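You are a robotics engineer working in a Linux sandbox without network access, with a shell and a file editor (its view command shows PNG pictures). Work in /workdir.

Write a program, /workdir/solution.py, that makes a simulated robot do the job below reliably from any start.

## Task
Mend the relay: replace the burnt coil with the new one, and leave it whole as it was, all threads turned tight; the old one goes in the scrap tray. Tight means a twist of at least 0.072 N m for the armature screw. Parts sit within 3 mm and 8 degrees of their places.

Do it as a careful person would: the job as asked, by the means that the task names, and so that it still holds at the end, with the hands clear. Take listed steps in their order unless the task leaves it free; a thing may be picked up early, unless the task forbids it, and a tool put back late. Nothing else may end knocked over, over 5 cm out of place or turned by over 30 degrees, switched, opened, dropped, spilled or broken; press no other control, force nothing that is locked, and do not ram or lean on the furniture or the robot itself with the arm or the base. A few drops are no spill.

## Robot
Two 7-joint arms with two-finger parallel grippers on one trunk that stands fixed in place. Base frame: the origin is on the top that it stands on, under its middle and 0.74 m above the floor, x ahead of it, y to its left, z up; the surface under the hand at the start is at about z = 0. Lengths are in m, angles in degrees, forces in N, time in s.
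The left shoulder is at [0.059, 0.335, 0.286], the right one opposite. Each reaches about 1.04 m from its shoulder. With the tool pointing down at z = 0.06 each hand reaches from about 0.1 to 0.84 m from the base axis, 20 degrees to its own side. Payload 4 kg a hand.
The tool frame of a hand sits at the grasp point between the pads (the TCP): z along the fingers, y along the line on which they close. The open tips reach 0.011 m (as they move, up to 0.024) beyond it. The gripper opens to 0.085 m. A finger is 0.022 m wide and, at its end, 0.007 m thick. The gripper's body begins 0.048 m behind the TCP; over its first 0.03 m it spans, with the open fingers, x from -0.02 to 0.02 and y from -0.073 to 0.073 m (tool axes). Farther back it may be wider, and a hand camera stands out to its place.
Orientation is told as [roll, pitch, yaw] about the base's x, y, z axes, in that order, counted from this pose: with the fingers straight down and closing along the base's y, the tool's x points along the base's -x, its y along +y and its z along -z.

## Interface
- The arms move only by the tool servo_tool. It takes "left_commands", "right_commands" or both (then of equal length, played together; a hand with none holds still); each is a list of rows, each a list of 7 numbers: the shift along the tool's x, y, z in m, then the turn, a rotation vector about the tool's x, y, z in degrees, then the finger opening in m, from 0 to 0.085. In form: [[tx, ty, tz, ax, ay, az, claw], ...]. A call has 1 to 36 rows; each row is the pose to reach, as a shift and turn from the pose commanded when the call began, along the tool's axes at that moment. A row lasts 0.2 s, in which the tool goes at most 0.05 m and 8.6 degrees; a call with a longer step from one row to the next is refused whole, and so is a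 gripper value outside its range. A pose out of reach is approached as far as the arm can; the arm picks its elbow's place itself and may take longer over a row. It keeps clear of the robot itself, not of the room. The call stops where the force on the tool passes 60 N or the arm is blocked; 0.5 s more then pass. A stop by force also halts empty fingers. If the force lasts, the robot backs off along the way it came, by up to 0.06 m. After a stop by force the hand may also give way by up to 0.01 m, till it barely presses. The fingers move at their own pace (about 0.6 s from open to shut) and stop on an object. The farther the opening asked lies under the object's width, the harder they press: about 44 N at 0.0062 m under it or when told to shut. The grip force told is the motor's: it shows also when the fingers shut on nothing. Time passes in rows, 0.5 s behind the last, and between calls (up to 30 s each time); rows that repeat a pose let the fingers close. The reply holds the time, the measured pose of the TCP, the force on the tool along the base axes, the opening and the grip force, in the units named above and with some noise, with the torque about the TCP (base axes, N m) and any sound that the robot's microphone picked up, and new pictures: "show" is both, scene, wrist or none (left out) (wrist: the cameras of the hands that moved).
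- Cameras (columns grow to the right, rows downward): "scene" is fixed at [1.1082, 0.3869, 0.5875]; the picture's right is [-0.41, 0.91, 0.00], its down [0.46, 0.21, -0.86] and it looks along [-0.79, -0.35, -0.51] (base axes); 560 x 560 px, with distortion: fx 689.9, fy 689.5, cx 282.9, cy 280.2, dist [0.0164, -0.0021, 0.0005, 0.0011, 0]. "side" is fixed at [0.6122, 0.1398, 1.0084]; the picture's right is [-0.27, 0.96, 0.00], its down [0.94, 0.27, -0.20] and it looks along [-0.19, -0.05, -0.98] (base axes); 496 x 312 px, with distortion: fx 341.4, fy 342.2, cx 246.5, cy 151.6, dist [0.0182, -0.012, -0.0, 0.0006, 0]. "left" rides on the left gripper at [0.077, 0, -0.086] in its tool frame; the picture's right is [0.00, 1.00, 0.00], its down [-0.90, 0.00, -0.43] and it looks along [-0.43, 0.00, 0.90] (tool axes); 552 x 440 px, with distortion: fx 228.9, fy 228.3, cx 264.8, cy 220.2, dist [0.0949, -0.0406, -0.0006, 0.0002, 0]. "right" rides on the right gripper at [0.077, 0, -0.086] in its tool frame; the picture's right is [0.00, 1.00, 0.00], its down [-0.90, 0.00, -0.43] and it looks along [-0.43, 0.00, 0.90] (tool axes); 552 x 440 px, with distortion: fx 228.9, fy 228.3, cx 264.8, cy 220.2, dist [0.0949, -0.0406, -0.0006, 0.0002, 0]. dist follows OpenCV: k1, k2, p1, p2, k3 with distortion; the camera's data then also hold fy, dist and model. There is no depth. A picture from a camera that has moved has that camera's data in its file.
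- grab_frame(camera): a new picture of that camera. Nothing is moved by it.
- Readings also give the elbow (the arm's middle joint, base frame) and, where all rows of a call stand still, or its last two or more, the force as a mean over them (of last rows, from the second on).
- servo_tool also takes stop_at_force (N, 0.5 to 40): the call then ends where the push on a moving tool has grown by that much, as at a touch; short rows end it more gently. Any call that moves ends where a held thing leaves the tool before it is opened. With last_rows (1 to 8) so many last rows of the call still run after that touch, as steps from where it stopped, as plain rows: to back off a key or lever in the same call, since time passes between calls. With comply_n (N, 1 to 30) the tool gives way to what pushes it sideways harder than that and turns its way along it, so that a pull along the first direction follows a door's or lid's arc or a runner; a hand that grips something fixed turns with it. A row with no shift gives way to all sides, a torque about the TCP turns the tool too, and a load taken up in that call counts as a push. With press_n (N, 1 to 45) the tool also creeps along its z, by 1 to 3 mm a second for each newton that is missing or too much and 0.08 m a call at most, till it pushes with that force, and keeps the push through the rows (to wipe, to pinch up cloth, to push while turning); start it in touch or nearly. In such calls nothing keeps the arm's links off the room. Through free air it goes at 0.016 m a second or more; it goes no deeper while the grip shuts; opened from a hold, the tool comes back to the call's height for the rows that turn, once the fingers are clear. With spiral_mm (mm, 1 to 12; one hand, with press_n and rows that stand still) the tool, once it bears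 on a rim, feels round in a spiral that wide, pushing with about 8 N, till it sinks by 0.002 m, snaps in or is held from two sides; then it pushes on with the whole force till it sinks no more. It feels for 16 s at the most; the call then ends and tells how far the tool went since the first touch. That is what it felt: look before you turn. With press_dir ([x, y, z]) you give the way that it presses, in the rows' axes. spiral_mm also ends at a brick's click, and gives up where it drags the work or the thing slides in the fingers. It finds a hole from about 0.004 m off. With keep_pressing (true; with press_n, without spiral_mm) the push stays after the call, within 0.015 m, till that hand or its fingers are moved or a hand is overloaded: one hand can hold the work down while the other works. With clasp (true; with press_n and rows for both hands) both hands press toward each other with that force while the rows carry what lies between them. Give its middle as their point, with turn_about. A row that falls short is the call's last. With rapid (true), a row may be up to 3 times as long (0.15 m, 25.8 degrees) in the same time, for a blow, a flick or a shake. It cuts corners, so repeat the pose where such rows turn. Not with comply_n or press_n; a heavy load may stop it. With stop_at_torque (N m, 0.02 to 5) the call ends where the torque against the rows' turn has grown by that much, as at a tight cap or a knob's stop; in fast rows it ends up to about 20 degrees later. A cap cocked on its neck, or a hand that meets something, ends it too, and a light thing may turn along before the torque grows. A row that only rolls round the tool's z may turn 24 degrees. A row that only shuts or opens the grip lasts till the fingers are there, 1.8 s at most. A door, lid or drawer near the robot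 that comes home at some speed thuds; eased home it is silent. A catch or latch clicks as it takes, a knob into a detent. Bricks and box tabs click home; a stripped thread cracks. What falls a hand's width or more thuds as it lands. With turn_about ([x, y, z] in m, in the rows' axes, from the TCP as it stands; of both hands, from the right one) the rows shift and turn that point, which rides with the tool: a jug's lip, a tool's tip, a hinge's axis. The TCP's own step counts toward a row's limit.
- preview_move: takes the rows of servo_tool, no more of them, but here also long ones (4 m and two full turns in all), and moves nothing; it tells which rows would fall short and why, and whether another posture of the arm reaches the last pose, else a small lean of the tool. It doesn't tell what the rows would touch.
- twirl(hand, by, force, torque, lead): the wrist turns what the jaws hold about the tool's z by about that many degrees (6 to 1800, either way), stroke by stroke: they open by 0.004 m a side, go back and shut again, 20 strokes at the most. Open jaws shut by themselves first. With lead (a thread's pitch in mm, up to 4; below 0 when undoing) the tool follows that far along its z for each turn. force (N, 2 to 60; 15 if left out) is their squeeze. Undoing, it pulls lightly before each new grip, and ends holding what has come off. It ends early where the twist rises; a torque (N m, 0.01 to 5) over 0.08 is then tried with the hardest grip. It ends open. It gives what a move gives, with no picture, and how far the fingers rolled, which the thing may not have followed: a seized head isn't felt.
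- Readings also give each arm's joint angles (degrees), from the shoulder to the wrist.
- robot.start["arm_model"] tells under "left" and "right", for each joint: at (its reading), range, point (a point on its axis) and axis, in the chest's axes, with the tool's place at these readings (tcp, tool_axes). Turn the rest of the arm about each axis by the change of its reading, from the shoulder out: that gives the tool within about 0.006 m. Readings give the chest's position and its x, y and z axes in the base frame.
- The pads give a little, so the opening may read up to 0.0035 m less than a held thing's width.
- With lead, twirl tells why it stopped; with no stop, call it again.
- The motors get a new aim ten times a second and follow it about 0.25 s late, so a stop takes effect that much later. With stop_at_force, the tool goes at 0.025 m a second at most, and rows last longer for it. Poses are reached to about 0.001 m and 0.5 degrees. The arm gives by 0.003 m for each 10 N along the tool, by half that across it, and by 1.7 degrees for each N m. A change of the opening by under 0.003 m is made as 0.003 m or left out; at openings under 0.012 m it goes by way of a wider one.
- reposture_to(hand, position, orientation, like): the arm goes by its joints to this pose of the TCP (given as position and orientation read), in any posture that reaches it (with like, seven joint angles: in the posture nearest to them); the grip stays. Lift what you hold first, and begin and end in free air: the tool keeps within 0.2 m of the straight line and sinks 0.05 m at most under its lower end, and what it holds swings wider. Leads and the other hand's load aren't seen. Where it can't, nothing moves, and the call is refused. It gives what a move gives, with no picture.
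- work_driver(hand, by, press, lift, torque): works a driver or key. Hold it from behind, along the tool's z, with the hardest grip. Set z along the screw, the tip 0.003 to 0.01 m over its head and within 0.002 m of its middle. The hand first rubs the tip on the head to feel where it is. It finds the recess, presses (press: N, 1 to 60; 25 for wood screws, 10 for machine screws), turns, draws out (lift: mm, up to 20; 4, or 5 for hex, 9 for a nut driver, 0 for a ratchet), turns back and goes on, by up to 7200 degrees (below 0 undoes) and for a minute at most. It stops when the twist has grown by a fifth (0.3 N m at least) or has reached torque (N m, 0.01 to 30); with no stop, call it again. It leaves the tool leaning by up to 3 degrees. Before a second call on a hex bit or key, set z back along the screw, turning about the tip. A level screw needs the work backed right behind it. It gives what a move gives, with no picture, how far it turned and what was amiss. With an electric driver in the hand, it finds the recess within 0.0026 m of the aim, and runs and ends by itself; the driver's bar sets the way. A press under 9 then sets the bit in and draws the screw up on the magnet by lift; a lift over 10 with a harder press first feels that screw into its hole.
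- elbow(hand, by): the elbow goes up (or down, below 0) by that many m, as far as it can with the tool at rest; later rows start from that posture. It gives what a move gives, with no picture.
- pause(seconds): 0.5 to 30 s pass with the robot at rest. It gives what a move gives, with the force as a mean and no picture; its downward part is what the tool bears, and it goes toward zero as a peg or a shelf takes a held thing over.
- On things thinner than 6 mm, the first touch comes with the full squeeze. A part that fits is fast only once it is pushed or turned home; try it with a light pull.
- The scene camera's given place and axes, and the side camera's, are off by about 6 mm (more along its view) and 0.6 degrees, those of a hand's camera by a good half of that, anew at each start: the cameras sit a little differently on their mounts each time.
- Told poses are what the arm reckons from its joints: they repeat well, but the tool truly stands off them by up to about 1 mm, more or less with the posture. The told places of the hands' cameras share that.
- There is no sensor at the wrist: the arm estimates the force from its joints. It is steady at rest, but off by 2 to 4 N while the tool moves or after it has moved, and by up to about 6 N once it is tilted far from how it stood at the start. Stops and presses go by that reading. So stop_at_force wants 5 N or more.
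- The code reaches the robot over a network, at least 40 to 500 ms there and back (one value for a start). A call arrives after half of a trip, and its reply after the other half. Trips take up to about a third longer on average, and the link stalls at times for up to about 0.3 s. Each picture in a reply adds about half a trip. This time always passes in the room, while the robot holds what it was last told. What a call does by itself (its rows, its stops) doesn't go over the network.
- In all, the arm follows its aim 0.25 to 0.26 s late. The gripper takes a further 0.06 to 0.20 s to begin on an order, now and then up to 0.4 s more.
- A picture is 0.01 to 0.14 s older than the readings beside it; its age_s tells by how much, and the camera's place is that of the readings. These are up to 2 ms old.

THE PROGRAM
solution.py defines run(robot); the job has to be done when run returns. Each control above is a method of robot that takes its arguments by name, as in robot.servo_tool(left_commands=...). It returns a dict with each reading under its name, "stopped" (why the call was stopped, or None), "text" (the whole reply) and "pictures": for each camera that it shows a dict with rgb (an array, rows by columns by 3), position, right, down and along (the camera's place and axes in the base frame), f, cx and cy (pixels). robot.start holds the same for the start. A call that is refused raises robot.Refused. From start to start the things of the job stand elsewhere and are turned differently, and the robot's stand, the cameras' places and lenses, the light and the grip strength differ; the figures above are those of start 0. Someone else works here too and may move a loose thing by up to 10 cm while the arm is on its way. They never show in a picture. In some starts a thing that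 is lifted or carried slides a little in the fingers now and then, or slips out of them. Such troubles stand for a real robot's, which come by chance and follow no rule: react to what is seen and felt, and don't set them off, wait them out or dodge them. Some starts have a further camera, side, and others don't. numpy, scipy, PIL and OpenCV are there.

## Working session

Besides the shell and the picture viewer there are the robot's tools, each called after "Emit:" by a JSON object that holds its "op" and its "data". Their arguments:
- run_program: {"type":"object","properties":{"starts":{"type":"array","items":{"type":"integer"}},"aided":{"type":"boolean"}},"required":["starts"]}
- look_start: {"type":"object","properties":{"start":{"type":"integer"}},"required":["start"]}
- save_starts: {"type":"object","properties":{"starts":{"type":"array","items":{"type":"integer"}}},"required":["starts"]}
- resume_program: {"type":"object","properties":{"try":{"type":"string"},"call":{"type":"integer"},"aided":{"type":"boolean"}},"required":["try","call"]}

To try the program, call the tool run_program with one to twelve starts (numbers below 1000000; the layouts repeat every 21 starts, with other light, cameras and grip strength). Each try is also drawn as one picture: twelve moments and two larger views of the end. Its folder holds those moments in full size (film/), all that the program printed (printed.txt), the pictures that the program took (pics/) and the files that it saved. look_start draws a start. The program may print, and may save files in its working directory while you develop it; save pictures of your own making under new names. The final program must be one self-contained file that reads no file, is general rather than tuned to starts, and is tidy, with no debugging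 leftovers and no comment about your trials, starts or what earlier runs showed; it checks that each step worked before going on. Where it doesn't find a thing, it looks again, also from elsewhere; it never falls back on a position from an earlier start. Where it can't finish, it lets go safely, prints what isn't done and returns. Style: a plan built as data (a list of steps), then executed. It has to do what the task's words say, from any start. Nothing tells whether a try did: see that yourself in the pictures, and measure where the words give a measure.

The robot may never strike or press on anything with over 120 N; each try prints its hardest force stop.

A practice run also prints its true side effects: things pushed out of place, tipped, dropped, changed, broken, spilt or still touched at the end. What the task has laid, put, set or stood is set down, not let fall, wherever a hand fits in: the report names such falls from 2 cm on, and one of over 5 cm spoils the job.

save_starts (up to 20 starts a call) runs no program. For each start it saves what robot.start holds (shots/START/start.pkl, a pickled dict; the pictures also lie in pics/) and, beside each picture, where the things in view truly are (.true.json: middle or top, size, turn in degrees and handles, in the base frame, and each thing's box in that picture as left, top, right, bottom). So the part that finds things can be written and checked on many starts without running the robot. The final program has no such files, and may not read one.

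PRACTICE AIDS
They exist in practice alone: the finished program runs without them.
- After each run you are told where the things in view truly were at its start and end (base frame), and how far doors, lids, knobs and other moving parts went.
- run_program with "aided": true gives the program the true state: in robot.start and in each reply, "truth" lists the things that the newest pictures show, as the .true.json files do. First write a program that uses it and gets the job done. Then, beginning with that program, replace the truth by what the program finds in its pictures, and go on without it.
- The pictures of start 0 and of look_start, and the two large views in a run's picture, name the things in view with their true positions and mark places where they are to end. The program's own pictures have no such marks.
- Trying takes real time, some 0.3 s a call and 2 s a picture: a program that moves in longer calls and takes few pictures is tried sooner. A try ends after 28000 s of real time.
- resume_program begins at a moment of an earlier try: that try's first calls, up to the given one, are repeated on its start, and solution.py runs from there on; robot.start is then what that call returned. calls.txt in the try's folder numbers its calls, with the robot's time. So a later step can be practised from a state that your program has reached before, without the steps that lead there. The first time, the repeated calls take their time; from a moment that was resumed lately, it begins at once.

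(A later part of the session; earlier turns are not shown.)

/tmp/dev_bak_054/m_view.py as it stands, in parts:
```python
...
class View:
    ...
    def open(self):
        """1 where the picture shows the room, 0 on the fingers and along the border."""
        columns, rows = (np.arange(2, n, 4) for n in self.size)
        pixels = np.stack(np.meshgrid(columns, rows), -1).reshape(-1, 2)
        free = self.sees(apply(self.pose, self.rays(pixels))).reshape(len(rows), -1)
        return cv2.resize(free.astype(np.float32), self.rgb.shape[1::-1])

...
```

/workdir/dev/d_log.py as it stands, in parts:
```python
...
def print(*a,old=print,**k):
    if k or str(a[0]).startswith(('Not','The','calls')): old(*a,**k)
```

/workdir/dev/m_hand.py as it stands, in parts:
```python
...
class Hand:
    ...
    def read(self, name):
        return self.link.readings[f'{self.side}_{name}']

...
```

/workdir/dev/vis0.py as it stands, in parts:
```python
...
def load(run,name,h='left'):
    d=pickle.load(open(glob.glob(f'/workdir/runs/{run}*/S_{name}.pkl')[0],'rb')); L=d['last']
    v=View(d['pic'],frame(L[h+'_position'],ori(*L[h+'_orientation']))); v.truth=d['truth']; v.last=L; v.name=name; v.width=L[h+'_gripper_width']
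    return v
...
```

Emit:
{"op": "run_program", "data": {"starts": [146,147,148,149,150,151,152,153,154,155,156,157]}}

```text
start 146: the program ran to its end; ended at 1643 s after 639 calls; force stops 0; side effects: none; picture: runs/083_start146/film.png
truly, at the start (base frame, m): coil middle [0.641, 0.14, 0.021], turned 70.0 degrees; relay armature middle [0.502, 0.07, 0.084], turned 180.0 degrees; armature screw middle [0.475, 0.07, 0.077], turned 180.0 degrees; relay cover middle [0.5, 0.07, 0.06], turned 180.0 degrees; burnt coil middle [0.506, 0.07, 0.053], turned 180.0 degrees; scrap tray top [0.263, -0.006, 0.004], turned -179.0 degrees; leaflet middle [0.511, -0.226, 0.133], turned 165.0 degrees; scrap tray middle [0.263, -0.006, 0.015], turned -179.0 degrees; cross screwdriver middle [0.144, 0.139, 0.015], turned -26.0 degrees
truly, at the end (base frame, m): coil middle [0.506, 0.069, 0.053], turned 0.0 degrees; relay armature middle [0.502, 0.069, 0.084], turned -180.0 degrees; armature screw middle [0.475, 0.07, 0.077], turned 119.0 degrees; relay cover middle [0.5, 0.07, 0.06], turned -180.0 degrees; burnt coil middle [0.278, -0.005, 0.025], turned -179.0 degrees; scrap tray top [0.263, -0.006, 0.004], turned -179.0 degrees; leaflet middle [0.511, -0.226, 0.133], turned 165.0 degrees
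take the cover off: the cover slipped from the left hand
take the cover off: the cover slipped from the left hand
put the screwdriver back again: the driver slipped from the right hand
The relay is mended.

start 147: the program ran to its end; ended at 1558 s after 566 calls; force stops 0; side effects: none; picture: runs/083_start147/film.png
truly, at the start (base frame, m): coil middle [0.709, 0.009, 0.029], turned -149.0 degrees; relay armature middle [0.452, 0.07, 0.084], turned 180.0 degrees; armature screw middle [0.425, 0.07, 0.077], turned 180.0 degrees; relay cover middle [0.45, 0.07, 0.06], turned 180.0 degrees; burnt coil middle [0.456, 0.07, 0.053], turned 180.0 degrees; scrap tray top [0.221, -0.025, 0.004], turned 161.0 degrees; leaflet middle [0.414, -0.254, 0.133], turned -177.0 degrees; scrap tray middle [0.221, -0.025, 0.015], turned 161.0 degrees; cross screwdriver middle [0.232, 0.132, 0.015], turned 0.0 degrees
truly, at the end (base frame, m): coil middle [0.456, 0.069, 0.053], turned -180.0 degrees; relay armature middle [0.452, 0.07, 0.084], turned 180.0 degrees; armature screw middle [0.425, 0.07, 0.077], turned 121.0 degrees; relay cover middle [0.45, 0.07, 0.06], turned -180.0 degrees; burnt coil middle [0.236, -0.03, 0.025], turned 161.0 degrees; scrap tray top [0.221, -0.025, 0.004], turned 161.0 degrees; leaflet middle [0.414, -0.254, 0.133], turned -177.0 degrees
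The relay is mended.

start 148: the program ran to its end; ended at 1864 s after 715 calls; force stops 0; side effects: none; picture: runs/083_start148/film.png
truly, at the start (base frame, m): coil middle [0.71, 0.095, 0.029], turned 120.0 degrees; relay armature middle [0.502, 0.07, 0.084], turned 180.0 degrees; armature screw middle [0.475, 0.07, 0.077], turned 180.0 degrees; relay cover middle [0.5, 0.07, 0.06], turned 180.0 degrees; burnt coil middle [0.506, 0.07, 0.053], turned 180.0 degrees; scrap tray top [0.178, 0.007, 0.004], turned 171.0 degrees; leaflet middle [0.401, -0.2, 0.133], turned 170.0 degrees; scrap tray middle [0.178, 0.007, 0.015], turned 171.0 degrees
truly, at the end (base frame, m): coil middle [0.506, 0.069, 0.053], turned -180.0 degrees; relay armature middle [0.502, 0.07, 0.084], turned -180.0 degrees; armature screw middle [0.475, 0.07, 0.077], turned 131.0 degrees; relay cover middle [0.5, 0.07, 0.06], turned 180.0 degrees; burnt coil middle [0.192, 0.004, 0.025], turned 171.0 degrees; scrap tray top [0.178, 0.007, 0.004], turned 171.0 degrees; leaflet middle [0.401, -0.2, 0.133], turned 170.0 degrees
fit the new coil: the new coil slipped from the left hand
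fit the new coil: the new coil has been moved
fit the new coil: the new coil had to be pushed clear
The relay is mended.

start 149: the program ran to its end; ended at 1661 s after 652 calls; force stops 0; side effects: none; picture: runs/083_start149/film.png
truly, at the start (base frame, m): coil middle [0.681, 0.166, 0.021], turned 48.0 degrees; relay armature middle [0.502, 0.07, 0.084], turned 180.0 degrees; armature screw middle [0.475, 0.07, 0.077], turned 180.0 degrees; relay cover middle [0.5, 0.07, 0.06], turned 180.0 degrees; burnt coil middle [0.506, 0.07, 0.053], turned 180.0 degrees; scrap tray top [0.242, -0.063, 0.004], turned -178.0 degrees; leaflet middle [0.59, -0.188, 0.133], turned -177.0 degrees; scrap tray middle [0.242, -0.063, 0.015], turned -178.0 degrees; cross screwdriver middle [0.23, 0.053, 0.015], turned -6.0 degrees
truly, at the end (base frame, m): coil middle [0.507, 0.07, 0.053], turned 0.0 degrees; relay armature middle [0.502, 0.07, 0.084], turned -180.0 degrees; armature screw middle [0.475, 0.07, 0.077], turned 121.0 degrees; relay cover middle [0.5, 0.07, 0.06], turned 180.0 degrees; burnt coil middle [0.257, -0.063, 0.025], turned -178.0 degrees; scrap tray top [0.242, -0.063, 0.004], turned -178.0 degrees; leaflet middle [0.59, -0.188, 0.133], turned -177.0 degrees
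The relay is mended.

start 150: the program ran to its end; ended at 2931 s after 1191 calls; force stops 0; side effects: none; picture: runs/083_start150/film.png
truly, at the start (base frame, m): coil middle [0.825, 0.22, 0.029], turned -122.0 degrees; relay armature middle [0.552, 0.07, 0.084], turned -180.0 degrees; armature screw middle [0.525, 0.07, 0.077], turned -180.0 degrees; relay cover middle [0.55, 0.07, 0.06], turned -180.0 degrees; burnt coil middle [0.556, 0.07, 0.053], turned -180.0 degrees; scrap tray top [0.28, -0.044, 0.004], turned 174.0 degrees; scrap tray middle [0.28, -0.044, 0.015], turned 174.0 degrees; leaflet middle [0.654, -0.182, 0.133], turned -161.0 degrees; cross screwdriver middle [0.243, 0.083, 0.015], turned -11.0 degrees
truly, at the end (base frame, m): coil middle [0.556, 0.07, 0.053], turned -180.0 degrees; relay armature middle [0.553, 0.07, 0.084], turned 180.0 degrees; armature screw middle [0.525, 0.07, 0.077], turned -94.0 degrees; relay cover middle [0.55, 0.07, 0.06], turned 180.0 degrees; burnt coil middle [0.296, -0.046, 0.025], turned 174.0 degrees; scrap tray top [0.28, -0.044, 0.004], turned 174.0 degrees; leaflet middle [0.654, -0.182, 0.133], turned -161.0 degrees
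put the armature on: the armature does not lie on its posts with the screw standing in its hole
put the armature on: the armature does not lie on its posts with the screw standing in its hole
put the armature on: the armature slipped from the left hand
tighten the armature screw: the right hand did not get hold of the driver
tighten the armature screw: the right hand did not get hold of the driver
tighten the armature screw: the right hand did not get hold of the driver
tighten the armature screw: the right hand did not get hold of the driver
tighten the armature screw: the right hand did not get hold of the driver
tighten the armature screw: the right hand did not get hold of the driver
tighten the armature screw: the right hand did not get hold of the driver
tighten the armature screw: the driver slipped from the left hand
snap the cover on: the cover slipped from the left hand
snap the cover on: the cover has to be stood up first
snap the cover on: the cover has to be stood up first
snap the cover on: the cover stands the other way up
The relay is mended.

start 151: the program ran to its end; ended at 1920 s after 814 calls; force stops 0; side effects: none; picture: runs/083_start151/film.png
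truly, at the start (base frame, m): coil middle [0.864, 0.262, 0.024], turned 140.0 degrees; relay armature middle [0.552, 0.12, 0.084], turned 180.0 degrees; armature screw middle [0.525, 0.12, 0.077], turned 180.0 degrees; relay cover middle [0.55, 0.12, 0.06], turned 180.0 degrees; burnt coil middle [0.556, 0.12, 0.053], turned 180.0 degrees; scrap tray top [0.31, -0.008, 0.004], turned -167.0 degrees; leaflet middle [0.669, -0.081, 0.133], turned 176.0 degrees; scrap tray middle [0.31, -0.008, 0.015], turned -167.0 degrees; cross screwdriver middle [0.332, 0.174, 0.015], turned -36.0 degrees
truly, at the end (base frame, m): coil middle [0.556, 0.119, 0.053], turned -180.0 degrees; relay armature middle [0.552, 0.12, 0.084], turned -180.0 degrees; armature screw middle [0.525, 0.12, 0.077], turned -62.0 degrees; relay cover middle [0.55, 0.12, 0.06], turned 180.0 degrees; burnt coil middle [0.325, -0.005, 0.025], turned -166.0 degrees; scrap tray top [0.31, -0.008, 0.004], turned -167.0 degrees; cross screwdriver middle [0.331, 0.176, 0.008], turned -35.0 degrees
undo the armature screw: the driver slipped from the right hand
put the screwdriver back again: the driver slipped from the right hand
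put the screwdriver back again: the driver slipped from the right hand
The relay is mended.

start 152: the program ran to its end; ended at 1680 s after 677 calls; force stops 0; side effects: none; picture: runs/083_start152/film.png
truly, at the start (base frame, m): coil middle [0.692, 0.153, 0.029], turned 61.0 degrees; relay armature middle [0.502, 0.12, 0.084], turned -180.0 degrees; armature screw middle [0.475, 0.12, 0.077], turned -180.0 degrees; relay cover middle [0.5, 0.12, 0.06], turned -180.0 degrees; burnt coil middle [0.506, 0.12, 0.053], turned -180.0 degrees; scrap tray top [0.229, -0.014, 0.004], turned -163.0 degrees; scrap tray middle [0.229, -0.014, 0.015], turned -163.0 degrees; leaflet middle [0.63, -0.154, 0.133], turned 163.0 degrees; cross screwdriver middle [0.186, 0.122, 0.015], turned -6.0 degrees
truly, at the end (base frame, m): coil middle [0.506, 0.12, 0.053], turned 0.0 degrees; relay armature middle [0.503, 0.119, 0.084], turned 180.0 degrees; armature screw middle [0.475, 0.12, 0.077], turned 126.0 degrees; relay cover middle [0.5, 0.12, 0.06], turned -180.0 degrees; burnt coil middle [0.243, -0.01, 0.025], turned -163.0 degrees; scrap tray top [0.229, -0.014, 0.004], turned -163.0 degrees; leaflet middle [0.63, -0.154, 0.133], turned 163.0 degrees
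put the armature on: the armature does not lie on its posts with the screw standing in its hole
The relay is mended.

start 153: the program ran to its end; ended at 1525 s after 655 calls; force stops 0; side effects: none; picture: runs/083_start153/film.png
truly, at the start (base frame, m): coil middle [0.691, 0.05, 0.021], turned -112.0 degrees; relay armature middle [0.552, 0.07, 0.084], turned 180.0 degrees; armature screw middle [0.525, 0.07, 0.077], turned 180.0 degrees; relay cover middle [0.55, 0.07, 0.06], turned 180.0 degrees; burnt coil middle [0.556, 0.07, 0.053], turned 180.0 degrees; scrap tray top [0.232, 0.01, 0.004], turned -170.0 degrees; leaflet middle [0.436, -0.235, 0.133], turned -168.0 degrees; cross screwdriver middle [0.314, 0.207, 0.015], turned 15.0 degrees; scrap tray middle [0.232, 0.01, 0.015], turned -170.0 degrees
truly, at the end (base frame, m): coil middle [0.556, 0.069, 0.053], turned -180.0 degrees; relay armature middle [0.552, 0.07, 0.084], turned 180.0 degrees; armature screw middle [0.525, 0.07, 0.077], turned -153.0 degrees; relay cover middle [0.55, 0.07, 0.06], turned -180.0 degrees; burnt coil middle [0.247, 0.012, 0.025], turned -170.0 degrees; scrap tray top [0.232, 0.01, 0.004], turned -170.0 degrees; leaflet middle [0.436, -0.235, 0.133], turned -168.0 degrees; cross screwdriver middle [0.313, 0.207, 0.015], turned 15.0 degrees
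put the armature on: the armature does not lie on its posts with the screw standing in its hole
put the armature on: the armature does not lie on its posts with the screw standing in its hole
The relay is mended.

start 154: the program ran to its end; ended at 1639 s after 687 calls; force stops 0; side effects: none; picture: runs/083_start154/film.png
truly, at the start (base frame, m): coil middle [0.843, 0.182, 0.021], turned -175.0 degrees; relay armature middle [0.502, 0.07, 0.084], turned 180.0 degrees; armature screw middle [0.475, 0.07, 0.077], turned 180.0 degrees; relay cover middle [0.5, 0.07, 0.06], turned 180.0 degrees; burnt coil middle [0.506, 0.07, 0.053], turned 180.0 degrees; scrap tray top [0.329, -0.003, 0.004], turned 169.0 degrees; leaflet middle [0.46, -0.241, 0.133], turned -166.0 degrees; scrap tray middle [0.329, -0.003, 0.015], turned 169.0 degrees; cross screwdriver middle [0.228, 0.203, 0.015], turned -25.0 degrees
truly, at the end (base frame, m): coil middle [0.507, 0.07, 0.053], turned -180.0 degrees; relay armature middle [0.502, 0.07, 0.084], turned -180.0 degrees; armature screw middle [0.475, 0.07, 0.077], turned -57.0 degrees; relay cover middle [0.5, 0.07, 0.06], turned 180.0 degrees; burnt coil middle [0.344, -0.006, 0.025], turned 170.0 degrees; scrap tray top [0.329, -0.003, 0.004], turned 169.0 degrees; leaflet middle [0.46, -0.241, 0.133], turned -166.0 degrees; cross screwdriver middle [0.229, 0.204, 0.015], turned -26.0 degrees
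put the screwdriver back: the driver slipped from the right hand
The relay is mended.

start 155: the program ran to its end; ended at 1249 s after 538 calls; force stops 0; side effects: none; picture: runs/083_start155/film.png
truly, at the start (base frame, m): coil middle [0.764, 0.204, 0.024], turned 30.0 degrees; relay armature middle [0.502, 0.07, 0.084], turned 180.0 degrees; armature screw middle [0.475, 0.07, 0.077], turned 180.0 degrees; relay cover middle [0.5, 0.07, 0.06], turned 180.0 degrees; burnt coil middle [0.506, 0.07, 0.053], turned 180.0 degrees; scrap tray top [0.238, -0.035, 0.004], turned 150.0 degrees; leaflet middle [0.572, -0.239, 0.133], turned -166.0 degrees; cross screwdriver middle [0.31, 0.224, 0.015], turned -34.0 degrees; scrap tray middle [0.238, -0.035, 0.015], turned 150.0 degrees
truly, at the end (base frame, m): coil middle [0.506, 0.07, 0.053], turned 0.0 degrees; relay armature middle [0.502, 0.07, 0.084], turned -180.0 degrees; armature screw middle [0.475, 0.07, 0.077], turned 115.0 degrees; relay cover middle [0.5, 0.07, 0.06], turned -180.0 degrees; burnt coil middle [0.251, -0.041, 0.025], turned 150.0 degrees; scrap tray top [0.238, -0.035, 0.004], turned 150.0 degrees; leaflet middle [0.572, -0.239, 0.133], turned -166.0 degrees; cross screwdriver middle [0.31, 0.224, 0.015], turned -34.0 degrees
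The relay is mended.

start 156: the program ran to its end; ended at 1954 s after 781 calls; force stops 0; side effects: none; picture: runs/083_start156/film.png
truly, at the start (base frame, m): coil middle [0.79, 0.258, 0.021], turned -97.0 degrees; relay armature middle [0.402, 0.07, 0.084], turned 180.0 degrees; armature screw middle [0.375, 0.07, 0.077], turned 180.0 degrees; relay cover middle [0.4, 0.07, 0.06], turned 180.0 degrees; burnt coil middle [0.406, 0.07, 0.053], turned 180.0 degrees; scrap tray top [0.14, 0.002, 0.004], turned 166.0 degrees; leaflet middle [0.406, -0.237, 0.133], turned -165.0 degrees; kitting board middle [0.68, 0.03, 0.008], turned 180.0 degrees; scrap tray middle [0.14, 0.002, 0.015], turned 166.0 degrees
truly, at the end (base frame, m): coil middle [0.406, 0.07, 0.053], turned -180.0 degrees; relay armature middle [0.402, 0.07, 0.084], turned -180.0 degrees; armature screw middle [0.375, 0.07, 0.077], turned -159.0 degrees; relay cover middle [0.4, 0.07, 0.06], turned 180.0 degrees; burnt coil middle [0.153, -0.002, 0.025], turned 166.0 degrees; scrap tray top [0.14, 0.002, 0.004], turned 166.0 degrees; leaflet middle [0.406, -0.237, 0.133], turned -165.0 degrees
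fit the new coil: the new coil does not go into its socket
fit the new coil: the new coil is not where it was
tighten the armature screw: the driver slipped from the right hand
The relay is mended.

start 157: the program ran to its end; ended at 1294 s after 485 calls; force stops 0; side effects: none; picture: runs/083_start157/film.png
truly, at the start (base frame, m): coil middle [0.647, -0.001, 0.029], turned -1.0 degrees; relay armature middle [0.502, 0.07, 0.084], turned 180.0 degrees; armature screw middle [0.475, 0.07, 0.077], turned 180.0 degrees; relay cover middle [0.5, 0.07, 0.06], turned 180.0 degrees; burnt coil middle [0.506, 0.07, 0.053], turned 180.0 degrees; scrap tray top [0.195, -0.072, 0.004], turned 177.0 degrees; leaflet middle [0.494, -0.228, 0.133], turned 177.0 degrees; cross screwdriver middle [0.286, 0.162, 0.015], turned 32.0 degrees; scrap tray middle [0.195, -0.072, 0.015], turned 177.0 degrees
truly, at the end (base frame, m): coil middle [0.506, 0.07, 0.053], turned -180.0 degrees; relay armature middle [0.502, 0.07, 0.084], turned -180.0 degrees; armature screw middle [0.483, 0.132, 0.004], turned -2.0 degrees; relay cover middle [0.621, 0.27, 0.036], turned -180.0 degrees; burnt coil middle [0.21, -0.073, 0.025], turned 177.0 degrees; scrap tray top [0.195, -0.072, 0.004], turned 177.0 degrees; cross screwdriver middle [0.286, 0.162, 0.015], turned 32.0 degrees; leaflet middle [0.494, -0.228, 0.133], turned 177.0 degrees
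take the armature off: the armature slipped from the left hand
fit the new coil: the new coil slipped from the left hand
put the armature on: the armature has been moved
put the armature on: the armature had to be pushed clear
put the armature on: the screw is nowhere to be seen
Not done: put the armature on; tighten the armature screw; put the screwdriver back again; snap the cover on; take the hands clear
```

```bash
cd /workdir; ls runs/083_start157 runs/083_start157/film; ls runs/083_start157/pics | grep png | tail -22 | tr '\n' ' '; python - <<'E'
import cv2,glob,numpy as np
im=cv2.imread('/workdir/runs/083_start146/film.png'); print(im.shape)
E
grep -n "def guesses" -A32 dev/m_find.py; grep -n "steel" -B3 -A8 dev/m_view.py | head -90
```

```text
runs/083_start157:
calls.txt
film
film.png
pics
printed.txt
solution.py

runs/083_start157/film:
00_0s.png
01_54s.png
02_105s.png
03_166s.png
04_237s.png
05_302s.png
06_424s.png
07_527s.png
08_733s.png
09_1011s.png
10_1128s.png
11_1294s.png
461_left.png 464_left.png 469_left.png 470_left.png 475_left.png 479_left.png 481_left.png 489_left.png 493_left.png 494_left.png 498_left.png 504_left.png 512_left.png 515_left.png 519_left.png 523_left.png 527_left.png 529_left.png 531_left.png 533_left.png 535_left.png 537_left.png (1000, 1280, 3)
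49:def guesses(part, rest, view, top, near, radius):
50-    """Poses in this rest, turned every way, that put the part's mark on a patch of its colour.
51-
52-    The clear cover is tried all over the bare table, and the armature's blank underside on all that is grey.
53-    """
54-    blank = isinstance(part.solids[-1], Underside) and rest[2, 2] < -0.9
55-    mark = apply(rest, part.middle if part.clear or blank else part.mark)
56-    if part.clear or blank:
57-        tint, step, around = ('steel', 0.018, 0) if blank else ('green', 0.06, 0.03)
58-        points = vec(*near[:2], top + mark[2] * (1 + blank)) + grid(min(radius, 0.36), step)
59-        points = points[view.sees(points)]
60-        points = points[view.tints[tint][view.cells(points, grid(around, 0.03))].mean(0) > 0.4]
61-        points[:, 2] = top + mark[2]
62-    else:
63-        found = [(view.on_level([pixel], top + mark[2])[0], area) for pixel, area in view.blobs(part.colour)]
64-        points = [p for p, area in found if 0.3 < math.sqrt(area) * pixel_size(view, p) / part.patch < 1.7]
65-    period = part.period if abs(rest[2, 2]) > 0.99 or part.clear else 360
66-    return [flat(*point, yaw) @ frame(-mark) @ rest for point in points if norm(point[:2] - near[:2]) < radius
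67-            for yaw in np.arange(0, period, turn_step(part, view, point))]
68-
69-
70-def calibrate(hand, relay, views):
71-    """Find how the hand's camera sits on its mount from views of the relay; gives the relay's pose too."""
72-    pose, rows = relay.pose.copy(), []
73-    seen = np.concatenate([ranked(relay, view, [pose], 0.024)[0][1][:2, 3] for view in views])
74-    for R in (view.pose[:3, :3] for view in views):
75-        rows.append(np.c_[np.eye(2), np.outer(R[:2, 2], R[2, :2] / R[2, 2]) - R[:2, :2]])
76-    pose[0, 3], pose[1, 3], right, lower = np.linalg.lstsq(np.vstack(rows), seen, rcond=None)[0]
77-    hand.mount = hand.mount @ shift(right, lower)
78-
79-    def through(view, x):
80-        return view.pose @ inv(nudge(x[6:])) @ inv(view.pose)
81-
106-                'dark': np.maximum(grey * ramp(light, 1.3, 0.9), ramp(light, 0.5, 0.35)),
107-                'pale': grey * ramp(light, 1.0, 1.3),
108-                'green': cv2.erode(ramp(warm, -0.005, -0.03) * self.room, np.ones((13, 13))),
109:                'steel': grey * ramp(warm, -0.035, -0.01),
110-                'white': grey * ramp(light, 1.4, 1.6)}
111-        return {colour: tint * self.room for colour, tint in maps.items()}
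112-
113-    @functools.cached_property
114-    def slopes(self):
115-        """For each of eight directions, how strong an edge runs across it near each pixel."""
116-        soft = cv2.GaussianBlur(self.soft, None, 0.8)
117-        dx, dy = (cv2.Sobel(soft, -1, i, 1 - i, scale=0.2) for i in (1, 0))
```

View /workdir/runs/083_start150/film.png

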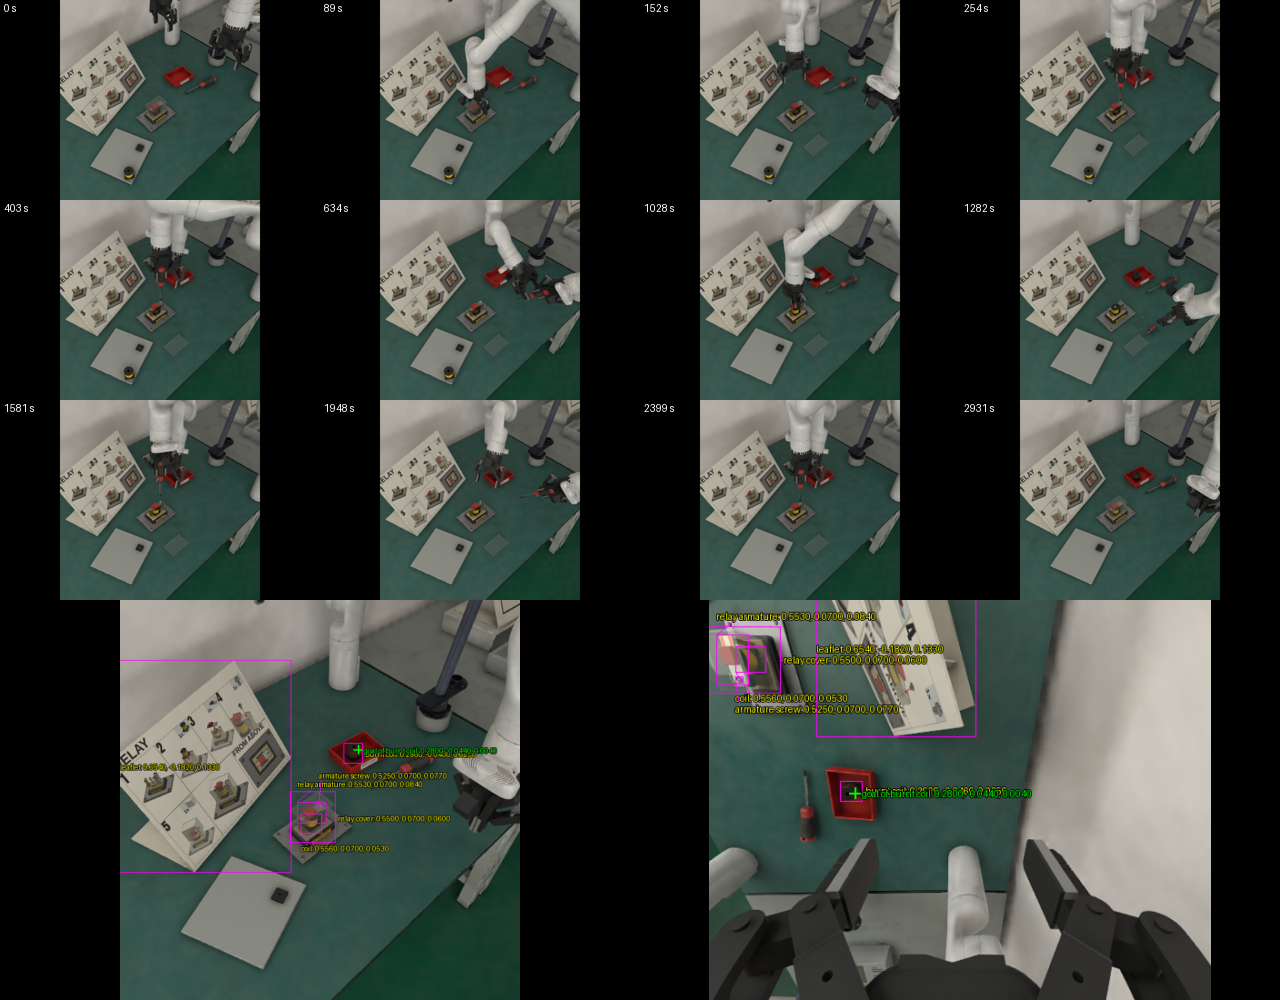

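```bash
cd /workdir; cat > /tmp/v5.py <<'E'
import cv2,json,numpy as np,glob
d='/workdir/runs/083_start157/pics/'; out=[]
print(open(d+'515_left.json').read()[:600])
for n in (515,519,523,527,529,531,533,535,537):
    im=cv2.imread(d+f'{n}_left.png'); j=json.load(open(d+f'{n}_left.json'))
    p=np.array([.483,.132,.004])-j['position']; x,y,z=[p@j[k] for k in('right','down','along')]; r=(x*x+y*y)/z/z; k=1+j['dist'][0]*r+j['dist'][1]*r*r
    f=j.get('f',j.get('fx')); u,v=j['cx']+f*k*x/z,j['cy']+f*k*y/z
    out.append(cv2.resize(cv2.getRectSubPix(im,(80,80),(u,v)),None,fx=4,fy=4,interpolation=cv2.INTER_CUBIC))
out.append(out[0]*0)
cv2.imwrite('/tmp/a.png',np.vstack([np.hstack(out[:5]),np.hstack(out[5:])]))
E
python /tmp/v5.py; awk '$2>1480 && $2<2110' runs/083_start150/calls.txt | awk '{printf "%s:%d%s ",$1,$2,($4=="servo_tool"?"":"R")}'; echo; ls runs/083_start150/pics | grep png | awk -F_ '$1>560 && $1<960' | sed 's/.png//; s/_left/L/; s/_right/R/' | tr '\n' ' '; grep -n "def blobs" -A16 dev/m_view.py
```

```text
{"position": [0.6015, 0.1336, 0.2235], "right": [-0.3585, -0.9335, -0.0032], "down": [-0.8448, 0.3229, 0.4266], "along": [-0.3972, 0.1557, -0.9044], "f": 228.9, "cx": 264.8, "cy": 220.2, "fy": 228.3, "dist": [0.0949, -0.0406, -0.0006, 0.0002, 0], "model": "radial", "age_s": 0.044}
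610:1480 611:1481 612:1483 613:1484 614:1485 615:1489 616:1490 617:1494 618:1495 619:1501R 620:1506R 621:1506 622:1508 623:1510 624:1511 625:1514 626:1516 627:1517 628:1518 629:1519 630:1521 631:1523 632:1525 633:1530R 634:1531 635:1532 636:1536R 637:1537 638:1541 639:1542 640:1544 641:1545 642:1548 643:1553R 644:1554 645:1556 646:1559R 647:1561 648:1562 649:1565 650:1566 651:1570 652:1571 653:1575 654:1576 655:1578 656:1579 657:1580 658:1582 659:1587 660:1588 661:1591 662:1592 663:1596 664:1597 665:1601 666:1602 667:1604 668:1611R 669:1612 670:1615 671:1620R 672:1622 673:1625 674:1627 675:1628 676:1629 677:1631 678:1633 679:1635 680:1642R 681:1644 682:1645 683:1649R 684:1650 685:1651 686:1654 687:1655 688:1659 689:1660 690:1664 691:1665 692:1667 693:1674R 694:1675 695:1678 696:1683R 697:1684 698:1688 699:1689 700:1691 701:1692 702:1694 703:1695 704:1698 705:1703R 706:1705 707:1706 708:1710R 709:1711 710:1712 711:1715 712:1716 713:1720 714:1721 715:1725 716:1726 717:1728 718:1735R 719:1736 720:1739 721:1744R 722:1745 723:1749 724:1750 725:1752 726:1753 727:1755 728:1756 729:1759 730:1764R 731:1765 732:1767 733:1770R 734:1772 735:1773 736:1776 737:1777 738:1781 739:1782 740:1786 741:1787 742:1789 743:1796R 744:1798 745:1800 746:1806R 747:1808 748:1812 749:1813 750:1814 751:1816 752:1817 753:1819 754:1821 755:1827R 756:1828 757:1830 758:1833R 759:1835 760:1836 761:1839 762:1840 763:1844 764:1845 765:1849 766:1850 767:1852 768:1859R 769:1860 770:1863 771:1868R 772:1869 773:1873 774:1874 775:1876 776:1878 777:1880 778:1886R 779:1887 780:1888 781:1892R 782:1893 783:1895 784:1898 785:1899 786:1903 787:1904 788:1908 789:1909 790:1911 791:1918R 792:1919 793:1922 794:1927R 795:1928 796:1932 797:1933 798:1934 799:1936 800:1938 801:1940 802:1946R 803:1947 804:1948 805:1952R 806:1954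 807:1955 808:1958 809:1959 810:1963 811:1964 812:1968 813:1969 814:1971 815:1978R 816:1979 817:1982 818:1988R 819:1989 820:1993 821:1994 822:1995 823:1997 824:1999 825:2001 826:2006R 827:2008 828:2009 829:2013R 830:2014 831:2015 832:2018 833:2019 834:2023 835:2024 836:2028 837:2030 838:2031 839:2036R 840:2038 841:2040 842:2042R 843:2047R 844:2052R 845:2056R 846:2057 847:2082R 848:2083 849:2086R 850:2088 851:2093R 852:2094 853:2095 854:2097 855:2099R 856:2103R 857:2104 858:2106 
566L 569L 578L 583L 584L 590L 595L 597L 603L 607L 609L 613L 619L 620L 622L 624L 626L 628L 634L 637L 640L 645L 649L 653L 654L 679R 680R 686R 692R 705R 707R 709R 711R 714R 718R 720R 722R 724R 743R 745R 747R 750R 769R 771R 773R 775R 795R 797R 799R 801R 820R 822R 824R 827R 844R 846R 848R 850R 869R 871R 873R 875R 893R 895R 897R 899R 909L 911L 913L 916L 921R 922R 926R 929R 934R 938R 939R 946R 952R 139:    def blobs(self, colour):
140-        """Middle and area of each patch of a colour."""
141-        _, _, stats, middles = cv2.connectedComponentsWithStats((self.tints[colour] > 0.5).astype(np.uint8))
142-        return [(m, area) for m, area in zip(middles[1:], stats[1:, cv2.CC_STAT_AREA]) if area > 8]
143-
144-    def cells(self, points, shifts):
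145-        uv = np.clip(self.project(points + shifts[:, None]), 0, self.size - 1).round().astype(int)
146-        return uv[..., 1], uv[..., 0]
147-
148-    def silhouette(self, part, pose, shifts):
149-        """How well the part's silhouette stands out from the green table, for each of the shifts."""
150-        eye, size = self.pose[:3, 3], norm(part.high - part.low)
151-        way = apply(pose, part.middle) - eye
152-        across = np.linalg.svd([way])[2][1:]
153-        points = eye + way + grid(0.6 * size, 0.04 * size, across)
154-        covered = hidden(part.solids, apply(inv(pose), points + 0.2 * (points - eye)), apply(inv(pose), eye))
155-        model, seen = covered - covered.mean(), self.tones[0][self.cells(points, shifts)]
```

View /tmp/a.png

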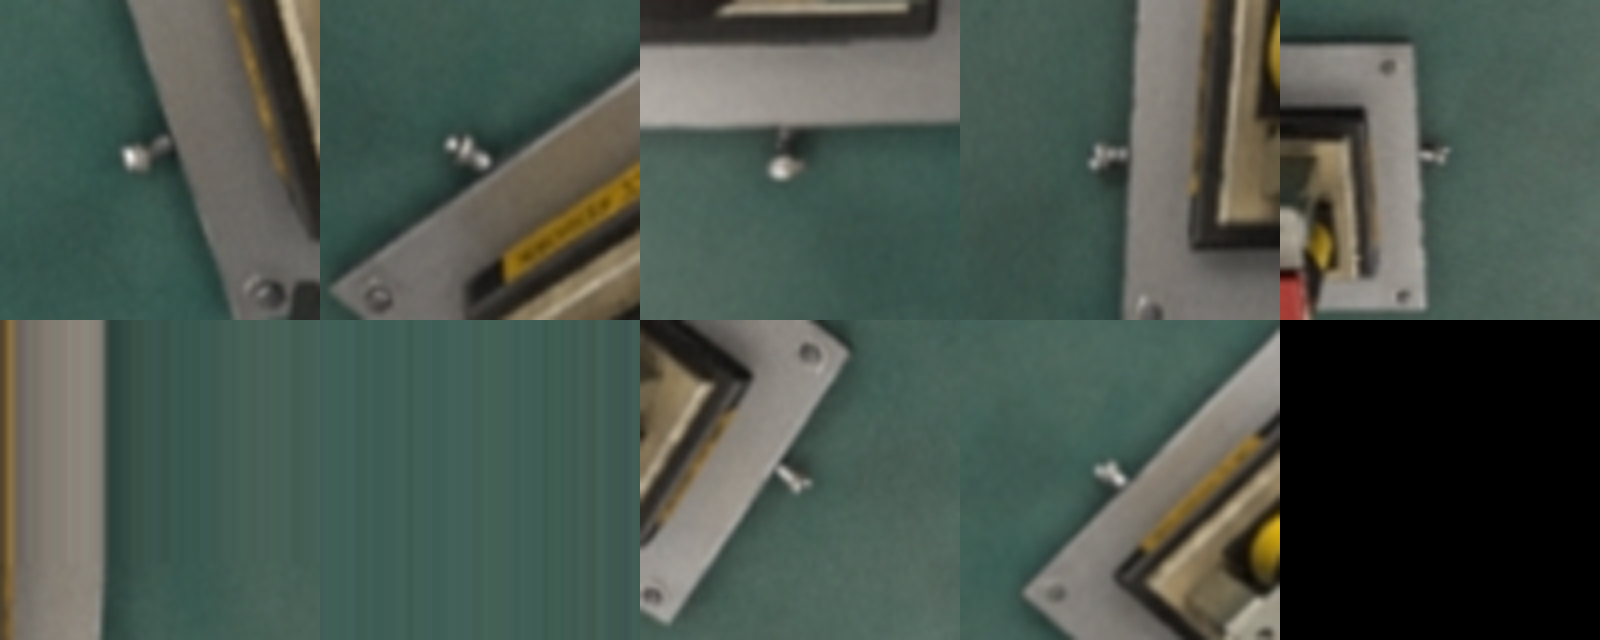

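```bash
cd /workdir && cmp solution.py dev/clean_v2.py && echo same && wc solution.py && ls runs | tail -14 && for d in runs/083_start*; do echo "== $d"; cat $d/printed.txt | tail -15; done
```

```text
same
  2292  13129 109936 solution.py
082_start144
082_start4
083_start146
083_start147
083_start148
083_start149
083_start150
083_start151
083_start152
083_start153
083_start154
083_start155
083_start156
083_start157
== runs/083_start146
take the cover off: the cover slipped from the left hand
take the cover off: the cover slipped from the left hand
put the screwdriver back again: the driver slipped from the right hand
The relay is mended.
== runs/083_start147
The relay is mended.
== runs/083_start148
fit the new coil: the new coil slipped from the left hand
fit the new coil: the new coil has been moved
fit the new coil: the new coil had to be pushed clear
The relay is mended.
== runs/083_start149
The relay is mended.
== runs/083_start150
put the armature on: the armature does not lie on its posts with the screw standing in its hole
put the armature on: the armature slipped from the left hand
tighten the armature screw: the right hand did not get hold of the driver
tighten the armature screw: the right hand did not get hold of the driver
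tighten the armature screw: the right hand did not get hold of the driver
tighten the armature screw: the right hand did not get hold of the driver
tighten the armature screw: the right hand did not get hold of the driver
tighten the armature screw: the right hand did not get hold of the driver
tighten the armature screw: the right hand did not get hold of the driver
tighten the armature screw: the driver slipped from the left hand
snap the cover on: the cover slipped from the left hand
snap the cover on: the cover has to be stood up first
snap the cover on: the cover has to be stood up first
snap the cover on: the cover stands the other way up
The relay is mended.
== runs/083_start151
undo the armature screw: the driver slipped from the right hand
put the screwdriver back again: the driver slipped from the right hand
put the screwdriver back again: the driver slipped from the right hand
The relay is mended.
== runs/083_start152
put the armature on: the armature does not lie on its posts with the screw standing in its hole
The relay is mended.
== runs/083_start153
put the armature on: the armature does not lie on its posts with the screw standing in its hole
put the armature on: the armature does not lie on its posts with the screw standing in its hole
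The relay is mended.
== runs/083_start154
put the screwdriver back: the driver slipped from the right hand
The relay is mended.
== runs/083_start155
The relay is mended.
== runs/083_start156
fit the new coil: the new coil does not go into its socket
fit the new coil: the new coil is not where it was
tighten the armature screw: the driver slipped from the right hand
The relay is mended.
== runs/083_start157
take the armature off: the armature slipped from the left hand
fit the new coil: the new coil slipped from the left hand
put the armature on: the armature has been moved
put the armature on: the armature had to be pushed clear
put the armature on: the screw is nowhere to be seen
Not done: put the armature on; tighten the armature screw; put the screwdriver back again; snap the cover on; take the hands clear
```

```bash
cd /workdir && grep -n "^def \|^class \|^    def " solution.py | head -220
```

```text
19:class Retry(Exception):
23:class Slipped(Retry):
27:class Unscrew(Retry):
31:class Stuck(Exception):
37:def vec(*v):
41:def norm(v):
45:def rot(*degrees):
49:def rotvec(R):
53:def frame(p=(0, 0, 0), R=np.eye(3)):
59:def shift(x=0, y=0, z=0):
63:def turn(x=0, y=0, z=0):
67:def inv(T):
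71:def apply(T, points):
75:def facing(roll=0, pitch=0, yaw=0):
80:def down(p, yaw=0, pitch=0):
84:def flat(x, y, z=0, yaw=0):
88:def at_height(T, z):
92:def heading(T):
96:def twist_about_z(R):
100:def wrap(angle, period=360):
104:class Arm:
107:    def __init__(self, start, side):
118:    def forward(self, joints):
127:    def posture(self, goal):
158:def above_all(pose):
162:class Link:
165:    def __init__(self, robot):
168:    def call(self, control, **arguments):
174:class Hand:
177:    def __init__(self, link, side):
187:    def read(self, name):
191:    def pose(self):
195:    def width(self):
198:    def reaches(self, goal):
204:    def cramped(self, goal):
209:    def check_hold(self):
218:    def send(self, steps, **options):
224:    def path(self, goals, step=None, degrees=8):
243:    def play(self, poses, show=None, **options):
257:    def move(self, *goals, step=None, rest=0, **options):
266:    def travel(self, goal):
276:    def unbend(self):
283:    def take_posture(self, goal, joints):
295:    def rise(self, height):
299:    def back_off(self, distance):
302:    def go(self, goal):
309:    def settle(self, goal, point=(0, 0, 0), tolerance=0.0004):
317:    def hop(self, way):
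322:    def slide(self, rise, step, **options):
328:    def advance(self, goal):
334:    def lower(self, goal):
341:    def touch_down(self, height):
351:    def press(self, force, **options):
354:    def close(self, width, spare=0.0045):
363:    def close_in(self, goal, width):
373:    def take(self, part, held):
377:    def let_go(self):
381:    def look(self, *goals, **options):
389:    def aimed(self, target, distance, axes):
393:    def leaning(self, target, lean=None, roll=0):
403:class Box:
404:    def __init__(self, x, y, z, colour=None):
408:    def edges(self, eye, gap):
422:    def skin(self, gap):
427:    def hides(self, points, eye):
433:class Underside(Box):
436:    def faces(self, eye):
439:    def edges(self, eye, gap):
442:    def hides(self, points, eye):
447:class Round:
450:    def __init__(self, radius, z, colour=None, at=(0, 0), rims=(True, True)):
456:    def ring(self, radius, z, gap):
461:    def edges(self, eye, gap):
473:    def skin(self, gap):
479:    def hides(self, points, eye):
492:def spread(low, high, count):
496:def hidden(solids, points, eye):
500:def fingers(width):
510:def hand_points(width):
517:def grid(span, step, axes=np.eye(3)[:2]):
522:class Part:
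533:    def __init__(self, name, solids, unseen=(), mark=None, period=360, faint=1.0, sure=0.42, rests=(STILL,), twin=None):
550:    def centre(self):
553:    def lose(self):
557:class Relief:
560:    def __init__(self, parts, top, margin):
569:    def cells(points):
572:    def sunk(self, points):
579:class View:
582:    def __init__(self, picture, hand):
592:    def pose(self):
595:    def pixels(self, points):
605:    def project(self, points):
608:    def rays(self, pixels):
613:    def on_level(self, pixels, height):
618:    def sees(self, points):
624:    def visible(self, solids, pose, points, others):
631:    def outline(self, solids, pose, spacing, others=()):
643:    def nearest_edges(self, pixels, normals, reach):
659:    def room(self):
667:    def tones(self):
673:    def tints(self):
688:    def slopes(self):
697:    def lines(self):
708:    def clutter(self, points):
713:    def blobs(self, colour):
718:    def cells(self, points, shifts):
722:    def silhouette(self, part, pose, shifts):
733:    def likeness(self, part, pose, shifts=np.zeros((1, 3)), others=()):
757:def ramp(x, zero, one):
761:def sample(image, pixels, method=cv2.INTER_LINEAR):
767:def nudge(x):
771:def fit_edges(sightings, freedom, reaches=(4, 3, 2, 1.5, 1.5), faint=1.0):
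831:def coil_shape(colour):
836:def make_parts():
837:    def coil(name, colour):
859:def best_of(fits):
863:def about(part, pose, change, axes=np.eye(3)):
869:def lean_of(pose):
875:def pixel_size(view, point):
879:def ranked(part, view, poses, span, others=(), axes=np.eye(3)[:2]):
889:def refine(part, view, pose, freedom, others=(), axes=np.eye(3)):
891:    def place(x):
899:def turn_step(part, view, point):
903:def guesses(part, rest, view, top, near, radius):
924:def calibrate(hand, relay, views):
933:    def through(view, x):
945:def in_fingers(part, view, held):
958:def pinched(part, held, round_side):
965:def driver_in_hand(tip):
970:def tip_off(view, tool, tip):
984:def locate_tip(sightings, tip):
1005:def tab_contrast(view, side):
1015:def section(view, point, span, axes=np.eye(3)[:2]):
1022:def best_match(view, near, span, model, mask, axes=np.eye(3)[:2]):
1030:def radii(span):
1035:def head_from_above(view, near, model):
1043:    def mean(image, weights=1):
1050:def head_section(view, near):
1057:def hole_from_above(view, near, span):
1062:def upright_axes(view, point):
1068:def head_from_side(view, near):
1100:class Bench:
1103:    def __init__(self, robot):
1112:    def top(self):
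1115:    def seat(self, part):
1118:    def seated(self, part):
1125:    def besides(self, part):
1128:    def in_front(self, part, pose):
1136:    def in_work_area(self, point):
1141:    def relief(self, part, margin):
1146:    def may_lean(self, part):
1149:    def fit(self, part, view, pose):
1158:    def match(self, part, view, pose):
1183:    def search(self, part, view, near, radius, wrong=()):
1218:    def accept(self, part, score, pose):
1224:    def vantages(self, point, distance, rolls):
1230:    def look_close(self, goals):
1236:    def find(self, part):
1271:    def feel_cover(self, pose, leeway):
1285:    def brush_cover_off(self):
1293:    def follow(self, part, view):
1315:    def measure(self, hand):
1341:    def make_room(self, hand):
1357:    def troubles(self, hand, goals, width, part, approach):
1370:    def best(self, hand, goals, width, part, approach=0):
1375:    def bother(self, hand, part, grips):
1380:    def fallen(self, part):
1383:    def grips(self, hand, part):
1405:    def righting_grips(self, part):
1419:    def plumb_grips(self, hand, part):
1430:    def off_the_floor(self, part, goals, width):
1437:    def pushes(self, hand, part):
1455:    def nudge(self, hand, start, way):
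1464:    def pick(self, hand, part):
1532:    def review_hold(self, hand):
1536:    def carry(self, hand, *goals):
1549:    def hover(self, hand, place):
1558:    def bring(self, hand, place):
1562:    def release(self, hand, state, pose):
1571:    def spot(self, hand, origin, tried):
1613:    def set_down(self, hand):
1648:class Job(Bench):
1651:    def __init__(self, robot):
1657:    def survey(self):
1671:    def spot_out(self, part, views):
1676:    def measure_relay(self):
1682:    def lift(self, part):
1702:    def set_aside(self, name):
1711:    def ready_coil(self):
1731:    def in_tray(self, part):
1735:    def scrap_coil(self):
1762:    def facing_left_arm(self, place):
1766:    def too_high(self, place):
1769:    def seen_too_high(self, place):
1776:    def confirm_seated(self, part, place):
1783:    def fit_coil(self):
1801:    def lay_screw(self):
1828:    def replace_screw(self):
1851:    def tip_armature(self):
1864:    def seen_head(self, view, near):
1871:    def head_off(self, hole):
1877:    def post_hole(self, seat):
1884:    def lead_screw_in(self, goal, hole):
1911:    def sink_round_screw(self, goal):
1922:    def fit_armature(self):
1929:    def check_hole(self):
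1934:    def lay_armature_on(self):
1955:    def snap(self, forces):
1958:    def fit_cover(self):
1977:    def push_cover_home(self):
1993:    def wielding(self):
1998:    def meeting(self):
2002:    def hand_over(self, giver, taker, goal, held):
2013:    def fetch_driver(self):
2038:    def over_screw(self, height, roll=150, aim=(0, 0)):
2043:    def lookout(self):
2048:    def watching(self):
2051:    def watch_screw(self):
2059:    def peek(self):
```

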